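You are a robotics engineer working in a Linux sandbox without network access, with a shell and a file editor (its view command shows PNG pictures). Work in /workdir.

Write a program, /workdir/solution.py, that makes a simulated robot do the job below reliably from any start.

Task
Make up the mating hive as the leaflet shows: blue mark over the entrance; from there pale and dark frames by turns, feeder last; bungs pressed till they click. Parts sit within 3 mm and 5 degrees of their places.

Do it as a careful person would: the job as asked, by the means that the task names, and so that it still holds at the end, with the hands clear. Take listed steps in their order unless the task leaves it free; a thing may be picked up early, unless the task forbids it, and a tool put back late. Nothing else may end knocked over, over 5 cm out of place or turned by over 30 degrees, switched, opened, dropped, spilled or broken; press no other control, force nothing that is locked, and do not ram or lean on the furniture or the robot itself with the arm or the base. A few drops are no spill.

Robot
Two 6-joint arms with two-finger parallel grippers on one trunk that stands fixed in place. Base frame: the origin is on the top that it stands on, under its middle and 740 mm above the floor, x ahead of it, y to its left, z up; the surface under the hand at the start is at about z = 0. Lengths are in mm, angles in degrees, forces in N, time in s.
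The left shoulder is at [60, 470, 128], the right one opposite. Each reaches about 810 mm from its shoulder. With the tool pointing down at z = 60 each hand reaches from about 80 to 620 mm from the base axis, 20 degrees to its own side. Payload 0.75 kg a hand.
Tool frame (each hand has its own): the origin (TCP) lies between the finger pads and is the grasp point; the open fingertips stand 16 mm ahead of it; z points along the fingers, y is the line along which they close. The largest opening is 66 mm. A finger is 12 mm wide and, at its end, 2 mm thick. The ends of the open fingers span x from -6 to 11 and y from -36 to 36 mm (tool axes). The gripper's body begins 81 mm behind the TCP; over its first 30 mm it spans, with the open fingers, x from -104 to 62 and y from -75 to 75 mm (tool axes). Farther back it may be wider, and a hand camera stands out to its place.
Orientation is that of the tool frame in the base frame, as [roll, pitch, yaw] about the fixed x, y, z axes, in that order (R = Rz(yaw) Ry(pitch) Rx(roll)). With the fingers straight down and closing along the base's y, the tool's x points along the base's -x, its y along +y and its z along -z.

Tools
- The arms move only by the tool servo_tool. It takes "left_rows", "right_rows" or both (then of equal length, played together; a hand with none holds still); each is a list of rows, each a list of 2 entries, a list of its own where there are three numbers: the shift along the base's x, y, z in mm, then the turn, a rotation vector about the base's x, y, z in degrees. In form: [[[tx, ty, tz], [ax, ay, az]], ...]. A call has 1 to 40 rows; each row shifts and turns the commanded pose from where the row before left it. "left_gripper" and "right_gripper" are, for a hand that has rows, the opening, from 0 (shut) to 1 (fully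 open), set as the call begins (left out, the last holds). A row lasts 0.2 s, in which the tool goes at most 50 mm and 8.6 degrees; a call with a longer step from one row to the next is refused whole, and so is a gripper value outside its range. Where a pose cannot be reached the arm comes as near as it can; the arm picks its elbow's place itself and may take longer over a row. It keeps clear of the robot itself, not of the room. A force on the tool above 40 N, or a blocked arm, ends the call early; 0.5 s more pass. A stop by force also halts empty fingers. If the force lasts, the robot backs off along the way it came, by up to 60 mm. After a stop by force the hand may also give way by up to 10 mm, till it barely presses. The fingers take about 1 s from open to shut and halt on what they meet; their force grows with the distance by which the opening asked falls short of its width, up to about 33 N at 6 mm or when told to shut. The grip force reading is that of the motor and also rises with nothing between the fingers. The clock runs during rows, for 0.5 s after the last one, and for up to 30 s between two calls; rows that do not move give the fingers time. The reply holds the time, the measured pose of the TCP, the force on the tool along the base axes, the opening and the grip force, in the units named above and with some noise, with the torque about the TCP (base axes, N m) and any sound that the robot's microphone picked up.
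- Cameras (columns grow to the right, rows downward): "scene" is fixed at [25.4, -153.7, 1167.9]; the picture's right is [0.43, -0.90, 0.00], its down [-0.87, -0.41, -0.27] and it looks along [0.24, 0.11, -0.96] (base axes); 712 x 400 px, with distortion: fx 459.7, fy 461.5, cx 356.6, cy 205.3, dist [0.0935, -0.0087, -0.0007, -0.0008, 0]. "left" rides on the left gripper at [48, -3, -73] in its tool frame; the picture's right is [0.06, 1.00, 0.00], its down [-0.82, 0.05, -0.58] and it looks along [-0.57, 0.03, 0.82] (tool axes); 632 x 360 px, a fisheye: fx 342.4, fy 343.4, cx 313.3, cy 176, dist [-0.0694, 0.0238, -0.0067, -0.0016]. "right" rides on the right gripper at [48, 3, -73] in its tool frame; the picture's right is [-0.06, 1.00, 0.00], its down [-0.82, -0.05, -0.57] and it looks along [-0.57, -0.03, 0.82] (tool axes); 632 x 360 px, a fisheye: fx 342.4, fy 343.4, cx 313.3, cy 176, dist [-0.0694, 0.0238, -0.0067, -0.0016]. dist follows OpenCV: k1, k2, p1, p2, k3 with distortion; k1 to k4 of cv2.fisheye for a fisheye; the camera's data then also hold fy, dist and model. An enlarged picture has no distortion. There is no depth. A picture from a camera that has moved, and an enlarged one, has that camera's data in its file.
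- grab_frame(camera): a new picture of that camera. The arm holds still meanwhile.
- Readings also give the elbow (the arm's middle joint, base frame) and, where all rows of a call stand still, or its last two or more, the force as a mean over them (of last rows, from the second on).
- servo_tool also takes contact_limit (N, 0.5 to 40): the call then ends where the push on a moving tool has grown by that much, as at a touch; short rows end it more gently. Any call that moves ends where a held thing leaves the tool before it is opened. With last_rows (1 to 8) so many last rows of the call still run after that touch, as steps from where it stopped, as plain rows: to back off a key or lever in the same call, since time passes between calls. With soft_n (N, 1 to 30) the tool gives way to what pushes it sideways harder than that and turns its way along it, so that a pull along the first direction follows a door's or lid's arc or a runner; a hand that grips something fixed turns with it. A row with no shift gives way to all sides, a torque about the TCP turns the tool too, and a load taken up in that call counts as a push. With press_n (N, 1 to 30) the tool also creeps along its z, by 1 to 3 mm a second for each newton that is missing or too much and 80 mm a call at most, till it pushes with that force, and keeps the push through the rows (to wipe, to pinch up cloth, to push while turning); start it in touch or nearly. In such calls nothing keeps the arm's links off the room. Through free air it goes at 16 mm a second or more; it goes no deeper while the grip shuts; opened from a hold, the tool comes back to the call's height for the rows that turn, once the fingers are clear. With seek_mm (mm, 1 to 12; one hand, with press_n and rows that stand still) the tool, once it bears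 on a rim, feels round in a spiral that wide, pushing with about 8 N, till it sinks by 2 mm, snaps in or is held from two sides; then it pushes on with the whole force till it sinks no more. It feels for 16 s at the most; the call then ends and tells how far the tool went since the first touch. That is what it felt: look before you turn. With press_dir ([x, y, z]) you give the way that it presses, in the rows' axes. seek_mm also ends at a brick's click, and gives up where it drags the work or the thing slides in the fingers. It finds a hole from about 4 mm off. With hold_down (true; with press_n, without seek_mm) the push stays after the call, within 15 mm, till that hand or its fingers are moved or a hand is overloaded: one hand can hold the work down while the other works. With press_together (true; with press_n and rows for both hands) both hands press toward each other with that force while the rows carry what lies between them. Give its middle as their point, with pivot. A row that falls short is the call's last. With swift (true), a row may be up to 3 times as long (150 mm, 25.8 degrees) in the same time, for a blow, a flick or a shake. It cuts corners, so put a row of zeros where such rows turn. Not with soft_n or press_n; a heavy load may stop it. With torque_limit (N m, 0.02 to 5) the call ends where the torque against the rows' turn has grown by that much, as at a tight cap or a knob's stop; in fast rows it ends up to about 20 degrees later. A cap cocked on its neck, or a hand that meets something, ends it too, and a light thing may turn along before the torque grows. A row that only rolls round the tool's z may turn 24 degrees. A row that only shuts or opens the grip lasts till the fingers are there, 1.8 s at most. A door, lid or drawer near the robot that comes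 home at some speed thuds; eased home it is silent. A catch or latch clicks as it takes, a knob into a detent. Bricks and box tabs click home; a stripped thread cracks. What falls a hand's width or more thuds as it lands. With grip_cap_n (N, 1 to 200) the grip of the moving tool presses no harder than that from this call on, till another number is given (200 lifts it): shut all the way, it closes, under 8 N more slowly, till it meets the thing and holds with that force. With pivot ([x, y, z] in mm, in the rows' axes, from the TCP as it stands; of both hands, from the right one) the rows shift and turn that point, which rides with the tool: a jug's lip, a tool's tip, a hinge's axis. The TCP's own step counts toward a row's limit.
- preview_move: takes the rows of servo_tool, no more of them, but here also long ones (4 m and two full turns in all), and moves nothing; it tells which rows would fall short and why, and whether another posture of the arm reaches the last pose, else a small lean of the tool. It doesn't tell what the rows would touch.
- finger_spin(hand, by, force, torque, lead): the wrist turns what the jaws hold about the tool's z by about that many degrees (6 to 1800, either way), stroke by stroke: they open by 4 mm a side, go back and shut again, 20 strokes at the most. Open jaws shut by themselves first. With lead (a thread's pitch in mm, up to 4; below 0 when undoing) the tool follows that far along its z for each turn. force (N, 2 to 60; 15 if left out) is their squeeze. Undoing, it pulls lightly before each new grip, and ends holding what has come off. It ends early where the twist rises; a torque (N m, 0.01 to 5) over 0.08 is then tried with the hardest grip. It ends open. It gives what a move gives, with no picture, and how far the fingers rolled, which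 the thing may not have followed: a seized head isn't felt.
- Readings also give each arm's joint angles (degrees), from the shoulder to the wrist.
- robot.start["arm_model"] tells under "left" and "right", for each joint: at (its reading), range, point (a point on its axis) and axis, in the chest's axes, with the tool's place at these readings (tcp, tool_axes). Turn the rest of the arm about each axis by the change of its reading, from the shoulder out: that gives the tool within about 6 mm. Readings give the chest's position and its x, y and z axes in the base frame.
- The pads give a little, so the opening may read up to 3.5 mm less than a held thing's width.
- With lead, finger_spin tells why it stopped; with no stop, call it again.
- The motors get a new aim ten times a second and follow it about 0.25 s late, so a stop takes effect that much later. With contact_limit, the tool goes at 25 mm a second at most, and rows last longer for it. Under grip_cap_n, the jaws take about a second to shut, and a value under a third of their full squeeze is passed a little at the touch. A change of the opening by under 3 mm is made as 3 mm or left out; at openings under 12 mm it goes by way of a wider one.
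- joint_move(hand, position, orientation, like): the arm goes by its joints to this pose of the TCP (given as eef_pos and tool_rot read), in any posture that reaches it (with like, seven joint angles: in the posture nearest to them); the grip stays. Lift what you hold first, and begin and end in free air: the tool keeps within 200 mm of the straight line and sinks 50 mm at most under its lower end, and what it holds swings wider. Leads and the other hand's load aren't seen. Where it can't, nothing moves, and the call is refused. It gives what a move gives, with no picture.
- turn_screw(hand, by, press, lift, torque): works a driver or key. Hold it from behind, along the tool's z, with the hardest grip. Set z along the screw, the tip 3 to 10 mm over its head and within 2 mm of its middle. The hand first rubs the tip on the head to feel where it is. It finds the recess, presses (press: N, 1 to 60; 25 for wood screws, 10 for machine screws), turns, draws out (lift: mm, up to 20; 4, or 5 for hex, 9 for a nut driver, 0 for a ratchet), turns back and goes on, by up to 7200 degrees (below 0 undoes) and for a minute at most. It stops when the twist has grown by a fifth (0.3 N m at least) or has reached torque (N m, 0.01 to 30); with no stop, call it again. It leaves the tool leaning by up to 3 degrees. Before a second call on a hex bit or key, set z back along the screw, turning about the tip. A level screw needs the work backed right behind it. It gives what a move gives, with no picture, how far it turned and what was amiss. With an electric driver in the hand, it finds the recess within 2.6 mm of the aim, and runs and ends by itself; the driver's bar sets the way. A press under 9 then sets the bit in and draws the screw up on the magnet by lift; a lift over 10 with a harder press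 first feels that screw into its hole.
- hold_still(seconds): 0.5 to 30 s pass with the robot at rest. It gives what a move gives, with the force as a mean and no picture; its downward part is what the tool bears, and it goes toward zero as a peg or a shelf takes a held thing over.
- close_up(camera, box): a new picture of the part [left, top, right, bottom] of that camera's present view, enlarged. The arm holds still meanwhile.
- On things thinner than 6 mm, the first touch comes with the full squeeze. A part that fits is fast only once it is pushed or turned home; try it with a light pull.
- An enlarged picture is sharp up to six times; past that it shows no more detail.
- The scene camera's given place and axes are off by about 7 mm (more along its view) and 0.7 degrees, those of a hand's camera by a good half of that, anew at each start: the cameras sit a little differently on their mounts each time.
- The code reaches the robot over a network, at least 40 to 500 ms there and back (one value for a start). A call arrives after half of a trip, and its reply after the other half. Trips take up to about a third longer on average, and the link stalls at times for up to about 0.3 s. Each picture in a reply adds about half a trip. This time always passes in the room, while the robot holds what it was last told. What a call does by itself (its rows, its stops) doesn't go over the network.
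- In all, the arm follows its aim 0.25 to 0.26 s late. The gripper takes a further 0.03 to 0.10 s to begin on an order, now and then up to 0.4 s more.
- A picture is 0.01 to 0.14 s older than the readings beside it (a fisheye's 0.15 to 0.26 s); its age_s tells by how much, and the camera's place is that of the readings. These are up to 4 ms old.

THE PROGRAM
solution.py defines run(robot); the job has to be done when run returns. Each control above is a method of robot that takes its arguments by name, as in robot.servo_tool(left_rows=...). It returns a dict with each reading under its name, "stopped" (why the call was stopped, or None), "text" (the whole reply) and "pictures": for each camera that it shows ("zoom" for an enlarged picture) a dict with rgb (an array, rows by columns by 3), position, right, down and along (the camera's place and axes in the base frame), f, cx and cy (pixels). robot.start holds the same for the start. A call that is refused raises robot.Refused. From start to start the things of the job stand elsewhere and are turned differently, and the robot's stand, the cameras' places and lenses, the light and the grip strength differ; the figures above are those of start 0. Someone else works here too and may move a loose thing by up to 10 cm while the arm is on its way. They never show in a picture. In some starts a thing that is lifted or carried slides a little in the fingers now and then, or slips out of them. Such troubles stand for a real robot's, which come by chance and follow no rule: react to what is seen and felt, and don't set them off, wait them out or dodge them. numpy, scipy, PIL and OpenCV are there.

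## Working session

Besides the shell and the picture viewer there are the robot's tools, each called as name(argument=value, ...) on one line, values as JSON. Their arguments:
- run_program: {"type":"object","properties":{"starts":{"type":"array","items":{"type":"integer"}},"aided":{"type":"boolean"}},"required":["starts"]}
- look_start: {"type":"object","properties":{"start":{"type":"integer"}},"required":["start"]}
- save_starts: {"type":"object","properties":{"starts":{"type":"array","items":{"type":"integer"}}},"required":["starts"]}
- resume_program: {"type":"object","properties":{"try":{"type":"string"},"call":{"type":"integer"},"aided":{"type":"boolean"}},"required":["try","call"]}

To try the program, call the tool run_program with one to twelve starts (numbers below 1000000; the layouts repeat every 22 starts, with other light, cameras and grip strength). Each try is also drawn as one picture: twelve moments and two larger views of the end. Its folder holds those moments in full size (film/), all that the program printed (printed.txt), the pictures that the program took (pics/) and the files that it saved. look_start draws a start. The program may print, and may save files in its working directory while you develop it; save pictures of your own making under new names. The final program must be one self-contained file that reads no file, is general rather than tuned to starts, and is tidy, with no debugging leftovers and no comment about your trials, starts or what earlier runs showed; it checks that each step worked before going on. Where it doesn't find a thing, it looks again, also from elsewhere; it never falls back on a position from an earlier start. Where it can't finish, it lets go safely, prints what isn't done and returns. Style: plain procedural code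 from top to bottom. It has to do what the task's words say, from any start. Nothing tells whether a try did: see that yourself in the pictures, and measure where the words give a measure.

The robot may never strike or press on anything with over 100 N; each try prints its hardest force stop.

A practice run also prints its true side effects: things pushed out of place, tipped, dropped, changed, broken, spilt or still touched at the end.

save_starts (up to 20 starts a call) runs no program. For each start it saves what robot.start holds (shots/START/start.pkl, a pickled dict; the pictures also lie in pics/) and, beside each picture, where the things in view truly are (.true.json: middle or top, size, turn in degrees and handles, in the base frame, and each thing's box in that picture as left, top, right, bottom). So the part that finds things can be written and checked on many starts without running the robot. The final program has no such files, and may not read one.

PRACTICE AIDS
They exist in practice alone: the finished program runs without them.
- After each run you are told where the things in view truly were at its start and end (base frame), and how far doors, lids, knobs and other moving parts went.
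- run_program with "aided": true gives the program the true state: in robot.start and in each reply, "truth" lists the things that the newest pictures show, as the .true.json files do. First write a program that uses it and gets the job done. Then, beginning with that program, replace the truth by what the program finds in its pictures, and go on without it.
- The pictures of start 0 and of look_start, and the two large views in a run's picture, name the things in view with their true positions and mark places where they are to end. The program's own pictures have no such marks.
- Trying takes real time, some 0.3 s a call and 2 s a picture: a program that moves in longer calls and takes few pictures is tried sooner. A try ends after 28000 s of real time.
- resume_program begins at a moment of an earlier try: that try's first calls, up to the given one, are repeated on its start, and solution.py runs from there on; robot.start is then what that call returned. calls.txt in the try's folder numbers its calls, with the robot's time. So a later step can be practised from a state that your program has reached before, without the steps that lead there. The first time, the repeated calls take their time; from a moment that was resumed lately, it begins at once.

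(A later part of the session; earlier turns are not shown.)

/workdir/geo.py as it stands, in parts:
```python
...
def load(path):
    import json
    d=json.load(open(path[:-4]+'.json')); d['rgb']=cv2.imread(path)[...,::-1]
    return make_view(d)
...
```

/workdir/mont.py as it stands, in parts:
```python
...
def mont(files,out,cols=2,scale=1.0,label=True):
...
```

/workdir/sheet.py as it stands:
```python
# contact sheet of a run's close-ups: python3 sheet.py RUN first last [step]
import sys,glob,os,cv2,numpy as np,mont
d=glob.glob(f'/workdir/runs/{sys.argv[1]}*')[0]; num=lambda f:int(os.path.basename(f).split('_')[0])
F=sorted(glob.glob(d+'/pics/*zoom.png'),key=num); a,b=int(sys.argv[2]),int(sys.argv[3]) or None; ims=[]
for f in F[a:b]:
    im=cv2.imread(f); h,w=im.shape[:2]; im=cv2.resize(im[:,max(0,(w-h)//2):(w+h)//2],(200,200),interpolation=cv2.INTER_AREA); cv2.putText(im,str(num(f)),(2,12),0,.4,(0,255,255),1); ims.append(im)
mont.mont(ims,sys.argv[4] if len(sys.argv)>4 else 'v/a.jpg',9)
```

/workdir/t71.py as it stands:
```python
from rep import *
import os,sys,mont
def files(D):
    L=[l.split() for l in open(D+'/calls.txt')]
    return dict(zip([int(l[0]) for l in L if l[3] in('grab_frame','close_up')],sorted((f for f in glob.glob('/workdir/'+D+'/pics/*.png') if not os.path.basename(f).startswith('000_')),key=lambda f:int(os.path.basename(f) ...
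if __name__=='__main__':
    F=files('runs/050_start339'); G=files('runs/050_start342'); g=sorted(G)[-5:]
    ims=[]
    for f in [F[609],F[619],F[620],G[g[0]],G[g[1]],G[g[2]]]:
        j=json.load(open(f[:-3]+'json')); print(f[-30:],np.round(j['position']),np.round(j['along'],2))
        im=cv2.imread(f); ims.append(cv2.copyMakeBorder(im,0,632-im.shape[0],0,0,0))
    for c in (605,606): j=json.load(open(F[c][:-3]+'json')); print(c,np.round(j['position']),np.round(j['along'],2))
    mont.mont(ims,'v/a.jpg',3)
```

View /workdir/v/s052.jpg

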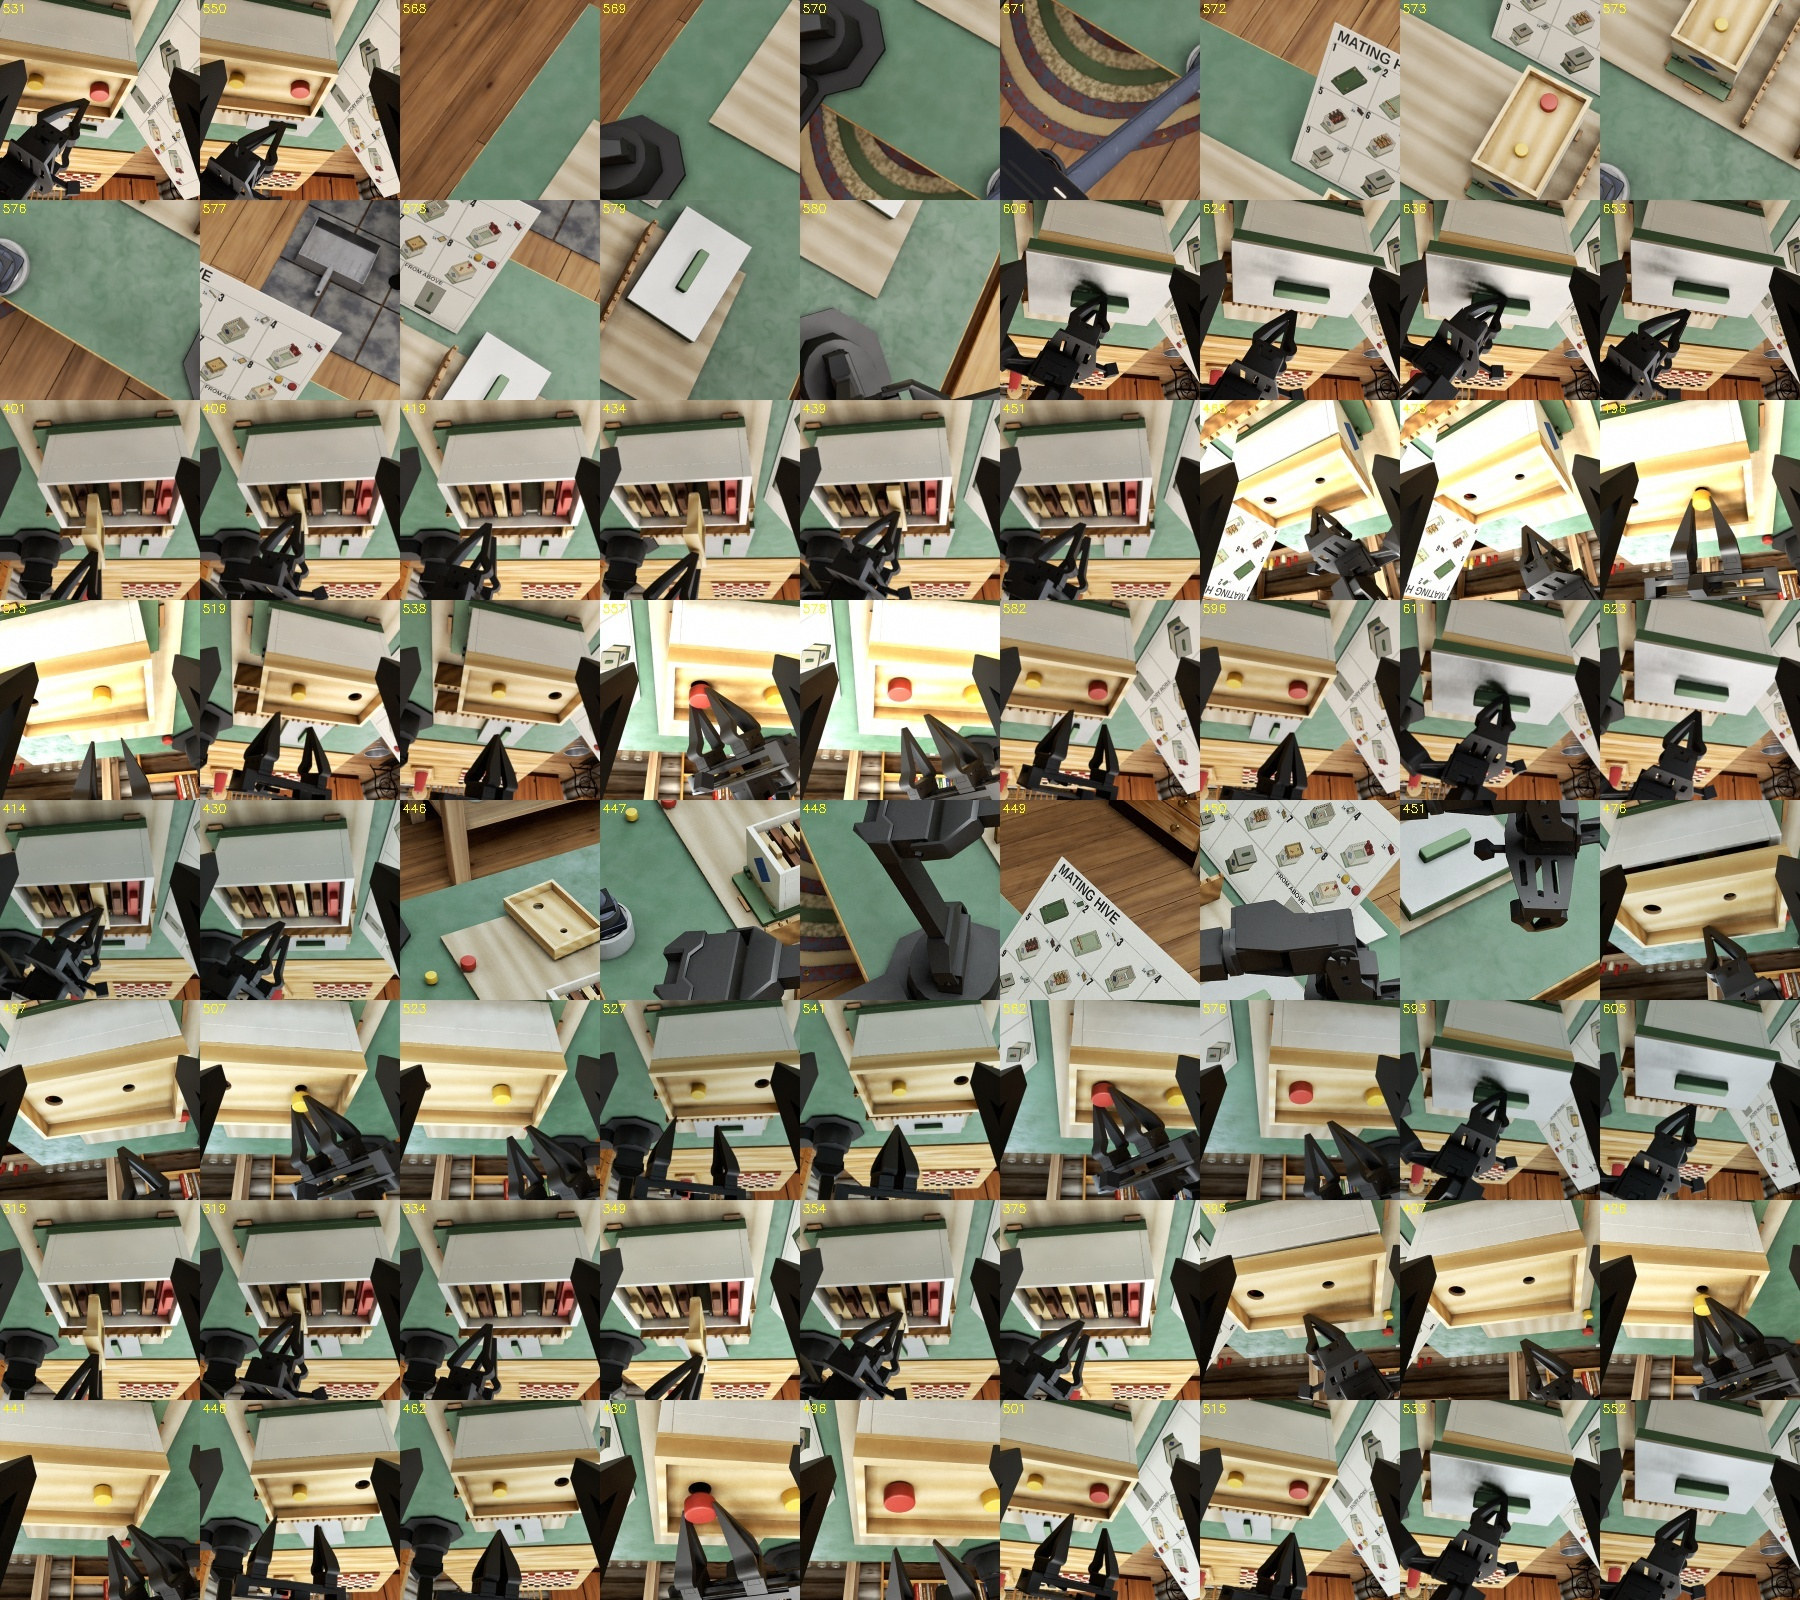

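run_program(starts=[349,350,351,345])

```text
start 349: the program ran to its end; ended at 1223 s after 612 calls; force stops 0; side effects: none; picture: runs/053_start349/film.png
truly, at the start (base frame, mm): entrance block middle [184.0, 261.0, 16.0], turned -10.0 degrees; hive body middle [355.0, 175.0, 59.0], turned -90.0 degrees; pale wax frame middle [367.0, -175.0, 56.0], turned -90.0 degrees; dark comb frame middle [199.0, -175.0, 56.0], turned -90.0 degrees; pale wax frame middle [241.0, -175.0, 56.0], turned -90.0 degrees; dark comb frame middle [283.0, -175.0, 56.0], turned -90.0 degrees; pale wax frame middle [451.0, -175.0, 56.0], turned -90.0 degrees; dark comb frame middle [409.0, -175.0, 56.0], turned -90.0 degrees; frame feeder middle [325.0, -175.0, 56.0], turned -90.0 degrees; hive inner cover middle [373.0, 404.0, 23.0], turned -88.0 degrees; hive roof middle [332.0, -359.0, 32.0], turned 83.0 degrees; feed bung middle [200.0, 398.0, 20.0], turned -94.0 degrees; queen cell bung middle [129.0, 345.0, 11.0], turned 141.0 degrees; hive floor middle [324.0, 0.0, 28.0], turned -90.0 degrees; hive work board middle [325.0, 0.0, 40.0], turned -90.0 degrees; hive leaflet middle [632.0, -67.0, 133.0], turned -90.0 degrees
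truly, at the end (base frame, mm): entrance block middle [244.0, 0.0, 28.0], turned -90.0 degrees; hive body middle [341.0, 0.0, 86.0], turned -90.0 degrees; hive inner cover middle [341.0, 0.0, 147.0], turned -91.0 degrees; hive roof middle [342.0, 0.0, 167.0], turned -90.0 degrees; feed bung middle [402.0, -1.0, 148.0], turned 78.0 degrees

start 350: the program ran to its end; ended at 1470 s after 711 calls; force stops 0; side effects: none; picture: runs/053_start350/film.png
truly, at the start (base frame, mm): entrance block middle [202.0, 236.0, 16.0], turned -63.0 degrees; hive body middle [355.0, 225.0, 59.0], turned -90.0 degrees; pale wax frame middle [367.0, -125.0, 56.0], turned -90.0 degrees; dark comb frame middle [199.0, -125.0, 56.0], turned -90.0 degrees; pale wax frame middle [241.0, -125.0, 56.0], turned -90.0 degrees; dark comb frame middle [283.0, -125.0, 56.0], turned -90.0 degrees; pale wax frame middle [451.0, -125.0, 56.0], turned -90.0 degrees; dark comb frame middle [409.0, -125.0, 56.0], turned -90.0 degrees; frame feeder middle [325.0, -125.0, 56.0], turned -90.0 degrees; hive inner cover middle [313.0, 450.0, 22.0], turned 172.0 degrees; hive roof middle [293.0, -341.0, 32.0], turned -159.0 degrees; feed bung middle [183.0, 521.0, 11.0], turned 169.0 degrees; queen cell bung middle [183.0, 412.0, 20.0], turned 29.0 degrees; hive floor middle [324.0, 50.0, 28.0], turned -90.0 degrees; hive leaflet middle [601.0, 91.0, 133.0], turned -91.0 degrees
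truly, at the end (base frame, mm): entrance block middle [244.0, 51.0, 28.0], turned -90.0 degrees; hive body middle [341.0, 50.0, 86.0], turned -90.0 degrees; hive inner cover middle [341.0, 50.0, 147.0], turned -90.0 degrees; hive roof middle [340.0, 50.0, 167.0], turned 90.0 degrees; feed bung middle [402.0, 50.0, 148.0], turned -35.0 degrees; queen cell bung middle [300.0, 50.0, 148.0], turned -122.0 degrees

start 351: the program ran to its end; ended at 979 s after 545 calls; force stops 0; side effects: none; picture: runs/053_start351/film.png
truly, at the start (base frame, mm): entrance block middle [255.0, 205.0, 16.0], turned 63.0 degrees; hive body middle [405.0, 125.0, 59.0], turned -90.0 degrees; pale wax frame middle [417.0, -225.0, 56.0], turned -90.0 degrees; dark comb frame middle [249.0, -225.0, 56.0], turned -90.0 degrees; pale wax frame middle [291.0, -225.0, 56.0], turned -90.0 degrees; dark comb frame middle [333.0, -225.0, 56.0], turned -90.0 degrees; pale wax frame middle [501.0, -225.0, 56.0], turned -90.0 degrees; dark comb frame middle [459.0, -225.0, 56.0], turned -90.0 degrees; frame feeder middle [375.0, -225.0, 56.0], turned -90.0 degrees; hive inner cover middle [453.0, 360.0, 23.0], turned -46.0 degrees; hive roof middle [447.0, -433.0, 32.0], turned 76.0 degrees; feed bung middle [103.0, 325.0, 11.0], turned 176.0 degrees; queen cell bung middle [149.0, 268.0, 11.0], turned -86.0 degrees; hive floor middle [374.0, -50.0, 28.0], turned -90.0 degrees; hive work board middle [375.0, -50.0, 40.0], turned -90.0 degrees; hive leaflet middle [662.0, -100.0, 133.0], turned -88.0 degrees
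truly, at the end (base frame, mm): entrance block middle [294.0, -50.0, 28.0], turned 90.0 degrees; hive body middle [390.0, -50.0, 86.0], turned -90.0 degrees; hive inner cover middle [391.0, -50.0, 147.0], turned -90.0 degrees; hive roof middle [391.0, -50.0, 167.0], turned -90.0 degrees; feed bung middle [453.0, -51.0, 147.0], turned 51.0 degrees; queen cell bung middle [351.0, -50.0, 147.0], turned 36.0 degrees

start 345: the program ran to its end; ended at 950 s after 506 calls; force stops 0; side effects: none; picture: runs/053_start345/film.png
truly, at the start (base frame, mm): entrance block middle [213.0, 116.0, 15.0], turned 14.0 degrees; hive body middle [405.0, 125.0, 59.0], turned -90.0 degrees; pale wax frame middle [417.0, -225.0, 56.0], turned -90.0 degrees; dark comb frame middle [249.0, -225.0, 56.0], turned -90.0 degrees; pale wax frame middle [291.0, -225.0, 56.0], turned -90.0 degrees; dark comb frame middle [333.0, -225.0, 56.0], turned -90.0 degrees; pale wax frame middle [501.0, -225.0, 56.0], turned -90.0 degrees; dark comb frame middle [459.0, -225.0, 56.0], turned -90.0 degrees; frame feeder middle [375.0, -225.0, 56.0], turned -90.0 degrees; hive inner cover middle [459.0, 327.0, 23.0], turned 144.0 degrees; hive roof middle [433.0, -382.0, 32.0], turned 96.0 degrees; feed bung middle [267.0, 402.0, 12.0], turned 10.0 degrees; queen cell bung middle [202.0, 337.0, 11.0], turned -15.0 degrees; hive floor middle [374.0, -50.0, 28.0], turned -90.0 degrees; hive work board middle [375.0, -50.0, 40.0], turned -90.0 degrees; hive leaflet middle [671.0, -90.0, 133.0], turned -90.0 degrees
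truly, at the end (base frame, mm): entrance block middle [294.0, -50.0, 28.0], turned -90.0 degrees; hive body middle [391.0, -52.0, 86.0], turned -90.0 degrees; hive inner cover middle [391.0, -52.0, 147.0], turned -90.0 degrees; hive roof middle [391.0, -51.0, 167.0], turned -90.0 degrees; feed bung middle [453.0, -52.0, 148.0], turned -139.0 degrees; queen cell bung middle [351.0, -52.0, 147.0], turned 124.0 degrees
```

```bash
cd /workdir; cat > t76.py <<'EOF'
# differences between close-ups taken from an unmoved camera
from t71 import *
ims=[]
for run in sys.argv[1:]:
    F=files('runs/'+run); Z=[c for c in sorted(F) if 'zoom' in F[c]]; J={c:json.load(open(F[c][:-3]+'json')) for c in Z}; Z=[c for c in Z if J[c]['position'][2]<600]
    groups=[]
    for c in Z:
        if groups and np.abs(np.subtract(J[c]['position'],J[groups[-1][0]]['position'])).max()<0.5: groups[-1].append(c)
        else: groups.append([c])
    for g in groups:
        if len(g)<2: continue
        a,b=(cv2.cvtColor(cv2.imread(F[c]),cv2.COLOR_BGR2GRAY).astype(np.float32) for c in (g[0],g[-1])); b*=np.median(a/np.maximum(b,1))
        d=np.clip(128+3*cv2.GaussianBlur(b-a,(0,0),1),0,255); im=np.dstack([.75*d+.25*a,.5*d+.5*a,.75*d+.25*a]).astype(np.uint8)
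        im=cv2.resize(im,(380,380),interpolation=cv2.INTER_AREA); cv2.putText(im,f'{run[-3:]} c{g[0]}-{g[-1]}',(2,14),0,.5,(0,255,255),1); ims.append(im)
mont.mont(ims,'v/a.jpg',5)
EOF
timeout 100 python3 t76.py 053_start345 052_start346; for s in 349 350 351 345; do timeout 100 python3 sheet.py 053_start$s -18 0 v/s$s.jpg; echo $s $(cat runs/053_start$s/printed.txt) $(grep "hold_still" runs/053_start$s/calls.txt | tr '\n' ';'); done; python3 -c "
import cv2,numpy as np
cv2.imwrite('v/s053.jpg',np.vstack([cv2.imread(f'v/s{s}.jpg') for s in (349,350,351,345)]))"
```

```text
349
350 394 807.4 s hold_still;
351 63 178.4 s hold_still;
345
```

View /workdir/v/a.jpg

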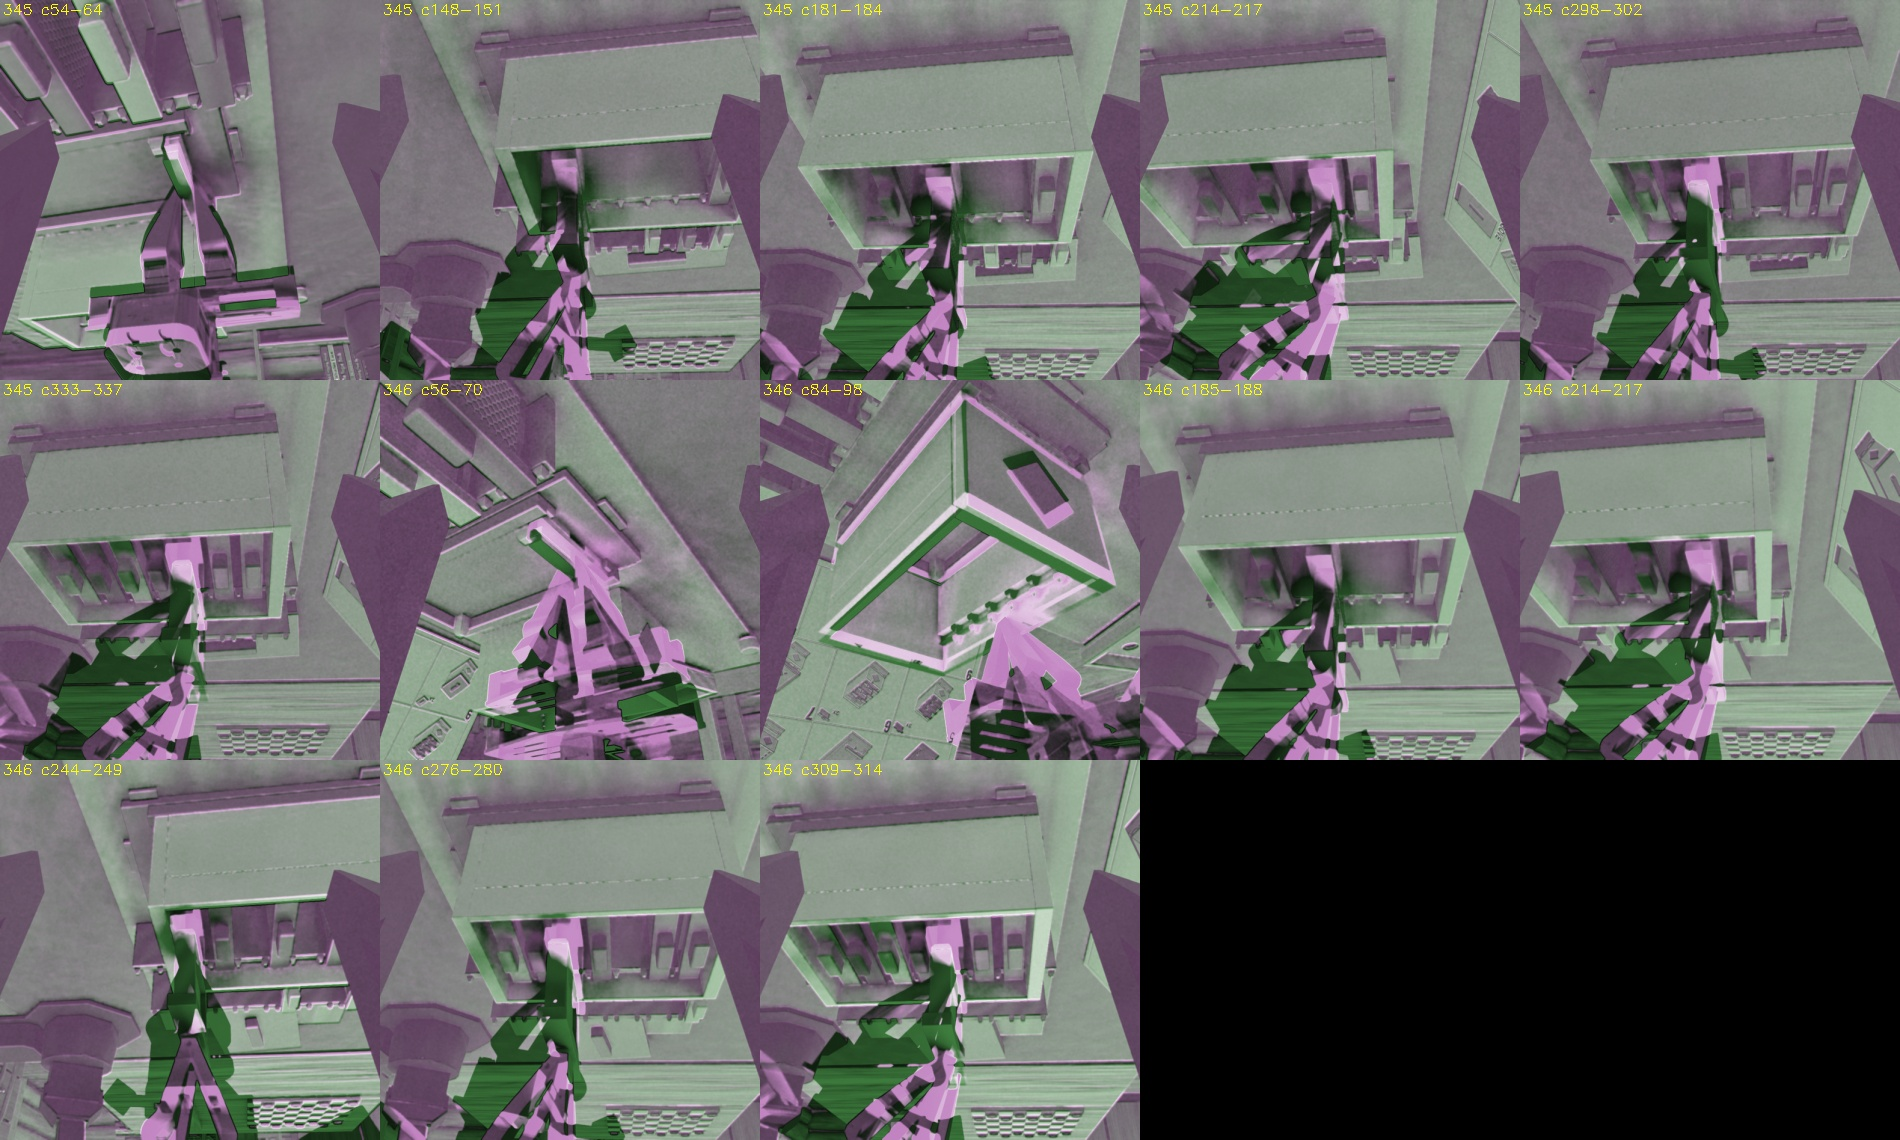

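View /workdir/v/s053.jpg

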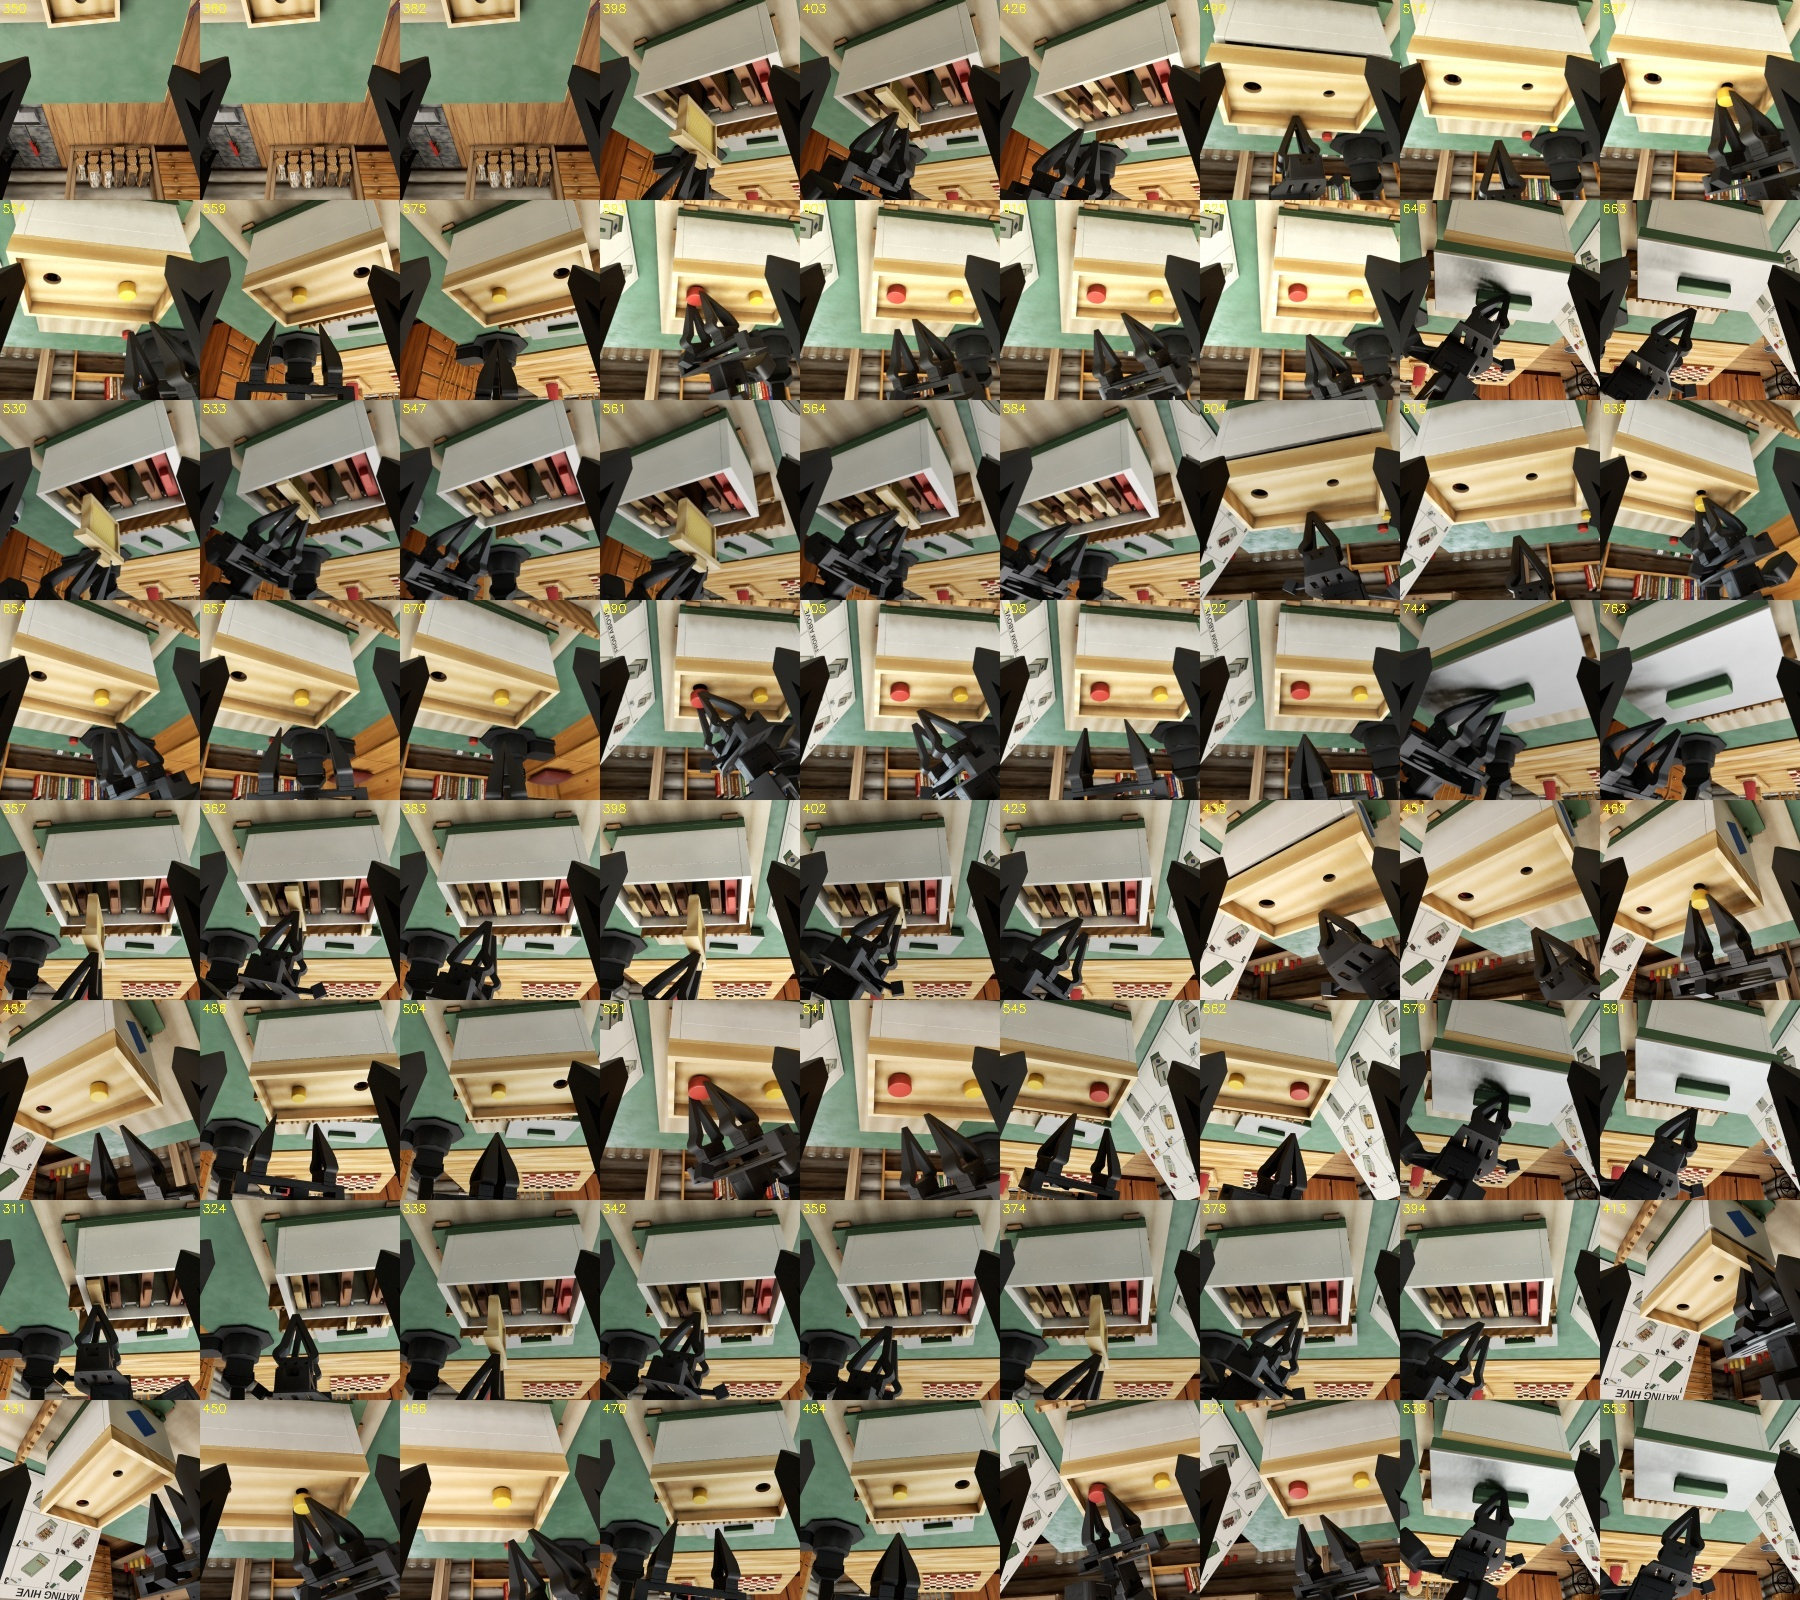

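```bash
cd /workdir && cmp solution.py solution_clean_051.py && echo same && wc -l solution.py && python3 -m py_compile solution.py && grep -nE "open\(|imwrite|imread|pickle|truth|\.save\(|np\.load" solution.py | head; ls
```

```text
same
2108 solution.py
__pycache__
around.py
build.py
cams006.pkl
cases.py
colours.pkl
dev.py
devhook.py
devworld.py
e1.py
e10.py
e11.py
e12.py
e13.py
e14.py
e15.py
e16.py
e17.py
e18.py
e19.py
e2.py
e20.py
e3.py
e4.py
e5.py
e6.py
e7.py
e8.py
e9.py
ed.py
err9.pkl
fake.py
geo.py
geo1.pkl
hive.py
hive_old.py
job235.pkl
job339.pkl
meas.py
mkres.py
mock.py
mont.py
o1.txt
o2.txt
o70.txt
off235.py
off339.py
pics
proto.py
refit.py
rep.py
runs
sheet.py
shots
slide.py
solution.py
solution_clean_030.py
solution_clean_042.py
solution_clean_044.py
solution_clean_050.py
solution_clean_051.py
src
src_ctx10
src_ctx11
src_ctx4
src_ctx5
src_ctx6
src_ctx7
src_ctx8
src_ctx9
start0
t1.py
t10.py
t11.py
t12.py
t13.py
t14.py
t15.py
t16.py
t17.py
t18.py
t19.py
t2.py
t20.py
t21.py
t22.py
t23.py
t24.py
t25.py
t26.py
t27.py
t28.py
t29.py
t3.py
t30.py
t31.py
t32.py
t32b.py
t33.py
t34.py
t35.py
t36.py
t37.py
t38.py
t39.py
t4.py
t40.py
t41.py
t42.py
t43.py
t44.py
t45.py
t46.py
t47.py
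t48.py
t49.py
t5.py
t50.py
t51.py
t52.py
t53.py
t54.py
t55.py
t56.py
t57.py
t58.py
t59.py
t6.py
t60.py
t61.py
t62.py
t63.py
t64.py
t65.py
t66.py
t67.py
t68.py
t69.py
t7.py
t70.py
t71.py
t72.py
t73.py
t74.py
t75.py
t76.py
t8.py
t9.py
tab.py
truth.py
two.sh
undef.py
v
x1.py
x10.py
x11.py
x12.py
x13.py
x2.py
x3.py
x4.py
x5.py
x6.py
x7.py
x8.py
x9.py
```

run_program(starts=[441,445,447,458])

```text
start 441: the program ran to its end; ended at 1065 s after 575 calls; force stops 0; side effects: none; picture: runs/054_start441/film.png
truly, at the start (base frame, mm): entrance block middle [222.0, 139.0, 15.0], turned -151.0 degrees; hive body middle [405.0, 125.0, 59.0], turned -90.0 degrees; pale wax frame middle [417.0, -225.0, 56.0], turned -90.0 degrees; dark comb frame middle [249.0, -225.0, 56.0], turned -90.0 degrees; pale wax frame middle [291.0, -225.0, 56.0], turned -90.0 degrees; dark comb frame middle [333.0, -225.0, 56.0], turned -90.0 degrees; pale wax frame middle [501.0, -225.0, 56.0], turned -90.0 degrees; dark comb frame middle [459.0, -225.0, 56.0], turned -90.0 degrees; frame feeder middle [375.0, -225.0, 56.0], turned -90.0 degrees; hive inner cover middle [476.0, 323.0, 23.0], turned -159.0 degrees; hive roof middle [405.0, -405.0, 32.0], turned -90.0 degrees; feed bung middle [264.0, 319.0, 20.0], turned -38.0 degrees; queen cell bung middle [170.0, 266.0, 11.0], turned -70.0 degrees; hive floor middle [374.0, -50.0, 28.0], turned -90.0 degrees; hive work board middle [375.0, -50.0, 40.0], turned -90.0 degrees; hive leaflet middle [652.0, -78.0, 133.0], turned -89.0 degrees
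truly, at the end (base frame, mm): entrance block middle [294.0, -50.0, 28.0], turned 90.0 degrees; hive body middle [391.0, -50.0, 86.0], turned -90.0 degrees; hive inner cover middle [391.0, -49.0, 147.0], turned -90.0 degrees; hive roof middle [390.0, -51.0, 167.0], turned 90.0 degrees; feed bung middle [453.0, -49.0, 147.0], turned 19.0 degrees

start 445: the program ran to its end; ended at 1129 s after 560 calls; force stops 0; side effects: none; picture: runs/054_start445/film.png
truly, at the start (base frame, mm): entrance block middle [235.0, 180.0, 16.0], turned 118.0 degrees; hive body middle [405.0, 125.0, 59.0], turned -90.0 degrees; pale wax frame middle [417.0, -225.0, 56.0], turned -90.0 degrees; dark comb frame middle [249.0, -225.0, 56.0], turned -90.0 degrees; pale wax frame middle [291.0, -225.0, 56.0], turned -90.0 degrees; dark comb frame middle [333.0, -225.0, 56.0], turned -90.0 degrees; pale wax frame middle [501.0, -225.0, 56.0], turned -90.0 degrees; dark comb frame middle [459.0, -225.0, 56.0], turned -90.0 degrees; frame feeder middle [375.0, -225.0, 56.0], turned -90.0 degrees; hive inner cover middle [446.0, 335.0, 27.0], turned 159.0 degrees; hive roof middle [503.0, -419.0, 32.0], turned -66.0 degrees; feed bung middle [187.0, 329.0, 16.0], turned 91.0 degrees; queen cell bung middle [245.0, 425.0, 11.0], turned -152.0 degrees; hive floor middle [374.0, -50.0, 28.0], turned -90.0 degrees; hive work board middle [375.0, -50.0, 40.0], turned -90.0 degrees; hive leaflet middle [675.0, -14.0, 133.0], turned -88.0 degrees
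truly, at the end (base frame, mm): entrance block middle [294.0, -49.0, 28.0], turned 90.0 degrees; hive body middle [390.0, -50.0, 86.0], turned -90.0 degrees; hive inner cover middle [390.0, -49.0, 147.0], turned -90.0 degrees; hive roof middle [391.0, -48.0, 167.0], turned -90.0 degrees; feed bung middle [452.0, -49.0, 147.0], turned 14.0 degrees

start 447: the program ran to its end; ended at 1159 s after 580 calls; force stops 0; side effects: none; picture: runs/054_start447/film.png
truly, at the start (base frame, mm): entrance block middle [218.0, 217.0, 16.0], turned 64.0 degrees; hive body middle [439.0, 213.0, 59.0], turned 94.0 degrees; pale wax frame middle [417.0, -175.0, 56.0], turned -90.0 degrees; dark comb frame middle [249.0, -175.0, 56.0], turned -90.0 degrees; pale wax frame middle [291.0, -175.0, 56.0], turned -90.0 degrees; dark comb frame middle [333.0, -175.0, 56.0], turned -90.0 degrees; pale wax frame middle [501.0, -175.0, 56.0], turned -90.0 degrees; dark comb frame middle [459.0, -175.0, 56.0], turned -90.0 degrees; frame feeder middle [375.0, -175.0, 56.0], turned -90.0 degrees; hive inner cover middle [417.0, 401.0, 27.0], turned -115.0 degrees; hive roof middle [372.0, -391.0, 32.0], turned -43.0 degrees; feed bung middle [257.0, 437.0, 20.0], turned -84.0 degrees; queen cell bung middle [179.0, 393.0, 11.0], turned 90.0 degrees; hive floor middle [374.0, 0.0, 28.0], turned -90.0 degrees; hive work board middle [375.0, 0.0, 40.0], turned -90.0 degrees; hive leaflet middle [668.0, 72.0, 133.0], turned -89.0 degrees
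truly, at the end (base frame, mm): entrance block middle [294.0, 0.0, 28.0], turned 90.0 degrees; hive body middle [391.0, -1.0, 86.0], turned -90.0 degrees; hive inner cover middle [392.0, -1.0, 147.0], turned -90.0 degrees; hive roof middle [392.0, 0.0, 167.0], turned 90.0 degrees; feed bung middle [454.0, -1.0, 148.0], turned 32.0 degrees; queen cell bung middle [351.0, -1.0, 148.0], turned -151.0 degrees

start 458: the program ran to its end; ended at 1004 s after 531 calls; force stops 0; side effects: none; picture: runs/054_start458/film.png
truly, at the start (base frame, mm): entrance block middle [212.0, 194.0, 15.0], turned -145.0 degrees; hive body middle [405.0, 125.0, 59.0], turned -90.0 degrees; pale wax frame middle [417.0, -225.0, 56.0], turned -90.0 degrees; dark comb frame middle [249.0, -225.0, 56.0], turned -90.0 degrees; pale wax frame middle [291.0, -225.0, 56.0], turned -90.0 degrees; dark comb frame middle [333.0, -225.0, 56.0], turned -90.0 degrees; pale wax frame middle [501.0, -225.0, 56.0], turned -90.0 degrees; dark comb frame middle [459.0, -225.0, 56.0], turned -90.0 degrees; frame feeder middle [375.0, -225.0, 56.0], turned -90.0 degrees; hive inner cover middle [397.0, 375.0, 22.0], turned -30.0 degrees; hive roof middle [450.0, -429.0, 32.0], turned 16.0 degrees; feed bung middle [102.0, 335.0, 11.0], turned 24.0 degrees; queen cell bung middle [199.0, 284.0, 12.0], turned -84.0 degrees; hive floor middle [374.0, -50.0, 28.0], turned -90.0 degrees; hive work board middle [375.0, -50.0, 40.0], turned -90.0 degrees; hive leaflet middle [665.0, -38.0, 133.0], turned -88.0 degrees
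truly, at the end (base frame, mm): entrance block middle [294.0, -50.0, 28.0], turned 90.0 degrees; hive body middle [390.0, -50.0, 86.0], turned -90.0 degrees; hive inner cover middle [391.0, -50.0, 147.0], turned -90.0 degrees; hive roof middle [390.0, -51.0, 167.0], turned -90.0 degrees; feed bung middle [453.0, -50.0, 147.0], turned -94.0 degrees
```

```bash
cd /workdir; cat sheet.py | head -30; cat around.py | head -30; for s in 441 445 447 458; do echo == $s; cat runs/054_start$s/printed.txt; grep -n hold_still runs/054_start$s/calls.txt | cut -c1-150; grep -ciE "click" runs/054_start$s/calls.txt; grep -iE "thud" runs/054_start$s/calls.txt | cut -c1-200; python3 sheet.py runs/054_start$s -18 0 v/s$s.jpg; done
```

```text
# contact sheet of a run's close-ups: python3 sheet.py RUN first last [step]
import sys,glob,os,cv2,numpy as np,mont
d=glob.glob(f'/workdir/runs/{sys.argv[1]}*')[0]; num=lambda f:int(os.path.basename(f).split('_')[0])
F=sorted(glob.glob(d+'/pics/*zoom.png'),key=num); a,b=int(sys.argv[2]),int(sys.argv[3]) or None; ims=[]
for f in F[a:b]:
    im=cv2.imread(f); h,w=im.shape[:2]; im=cv2.resize(im[:,max(0,(w-h)//2):(w+h)//2],(200,200),interpolation=cv2.INTER_AREA); cv2.putText(im,str(num(f)),(2,12),0,.4,(0,255,255),1); ims.append(im)
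mont.mont(ims,sys.argv[4] if len(sys.argv)>4 else 'v/a.jpg',9)
# pictures around a call: python3 around.py RUN first_call last_call out
import sys,glob,os,cv2,numpy as np,mont
d=glob.glob(f'/workdir/runs/{sys.argv[1]}*')[0]
L=[l.split() for l in open(d+'/calls.txt')]; calls=[(int(l[0]),l[1]) for l in L if l[3] in('grab_frame','close_up')]
files=sorted((f for f in glob.glob(d+'/pics/*.png') if not os.path.basename(f).startswith('000_')),key=lambda f:int(os.path.basename(f).split('_')[0]))
ims=[]
for (c,t),f in zip(calls[-len(files):],files):
    if int(sys.argv[2])<=c<=int(sys.argv[3]):
        im=cv2.imread(f); im=cv2.resize(im,(356,200),interpolation=cv2.INTER_AREA); cv2.putText(im,f'c{c} {t}s {os.path.basename(f)}',(2,14),0,.5,(0,255,255),1); ims.append(im)
mont.mont(ims,sys.argv[4],4)
== 441
0
== 445
0
== 447
524:524 1064.5 s hold_still
0
== 458
0Traceback (most recent call last):
  File "/workdir/sheet.py", line 3, in <module>
    d=glob.glob(f'/workdir/runs/{sys.argv[1]}*')[0]; num=lambda f:int(os.path.basename(f).split('_')[0])
      ~~~~~~~~~~~~~~~~~~~~~~~~~~~~~~~~~~~~~~~~~~^^^
IndexError: list index out of range
Traceback (most recent call last):
  File "/workdir/sheet.py", line 3, in <module>
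    d=glob.glob(f'/workdir/runs/{sys.argv[1]}*')[0]; num=lambda f:int(os.path.basename(f).split('_')[0])
      ~~~~~~~~~~~~~~~~~~~~~~~~~~~~~~~~~~~~~~~~~~^^^
IndexError: list index out of range
Traceback (most recent call last):
  File "/workdir/sheet.py", line 3, in <module>
    d=glob.glob(f'/workdir/runs/{sys.argv[1]}*')[0]; num=lambda f:int(os.path.basename(f).split('_')[0])
      ~~~~~~~~~~~~~~~~~~~~~~~~~~~~~~~~~~~~~~~~~~^^^
IndexError: list index out of range
Traceback (most recent call last):
  File "/workdir/sheet.py", line 3, in <module>
    d=glob.glob(f'/workdir/runs/{sys.argv[1]}*')[0]; num=lambda f:int(os.path.basename(f).split('_')[0])
      ~~~~~~~~~~~~~~~~~~~~~~~~~~~~~~~~~~~~~~~~~~^^^
IndexError: list index out of range
```

```bash
cd /workdir && for s in 441 445 447 458; do python3 sheet.py 054_start$s -18 0 v/s$s.jpg; done; python3 -c "
import cv2,numpy as np
cv2.imwrite('v/a.jpg',np.vstack([cv2.imread(f'v/s{s}.jpg') for s in (441,445,447,458)]))"
python3 around.py 054_start447 505 545 v/b.jpg; sed -n 510,545p runs/054_start447/calls.txt | cut -c1-160; grep -n "hold_still" solution.py; ls runs/054_start447
```

```text
510 1024.7 s servo_tool
511 1026.5 s servo_tool
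512 1028.7 s servo_tool
513 1030.0 s servo_tool
514 1031.2 s servo_tool
515 1033.6 s servo_tool
516 1041.2 s servo_tool
517 1047.6 s servo_tool
518 1051.5 s servo_tool
519 1054.2 s servo_tool
520 1059.1 s servo_tool
521 1060.7 s servo_tool
522 1061.0 s grab_frame
523 1061.4 s close_up
524 1064.5 s hold_still
525 1065.5 s joint_move
526 1067.9 s servo_tool
527 1068.8 s joint_move
528 1070.3 s servo_tool
529 1071.9 s servo_tool
530 1072.2 s grab_frame
531 1072.6 s close_up
532 1075.8 s servo_tool
533 1077.4 s servo_tool
534 1078.8 s servo_tool
535 1080.1 s servo_tool
536 1081.5 s servo_tool
537 1082.9 s servo_tool
538 1084.2 s servo_tool
539 1085.7 s servo_tool
540 1087.2 s servo_tool
541 1089.0 s servo_tool
542 1090.6 s servo_tool
543 1092.3 s servo_tool
544 1094.0 s servo_tool
545 1095.1 s servo_tool
2039:    take_readings(job, job.robot.hold_still(seconds=1))
calls.txt
film
film.png
pics
printed.txt
solution.py
```

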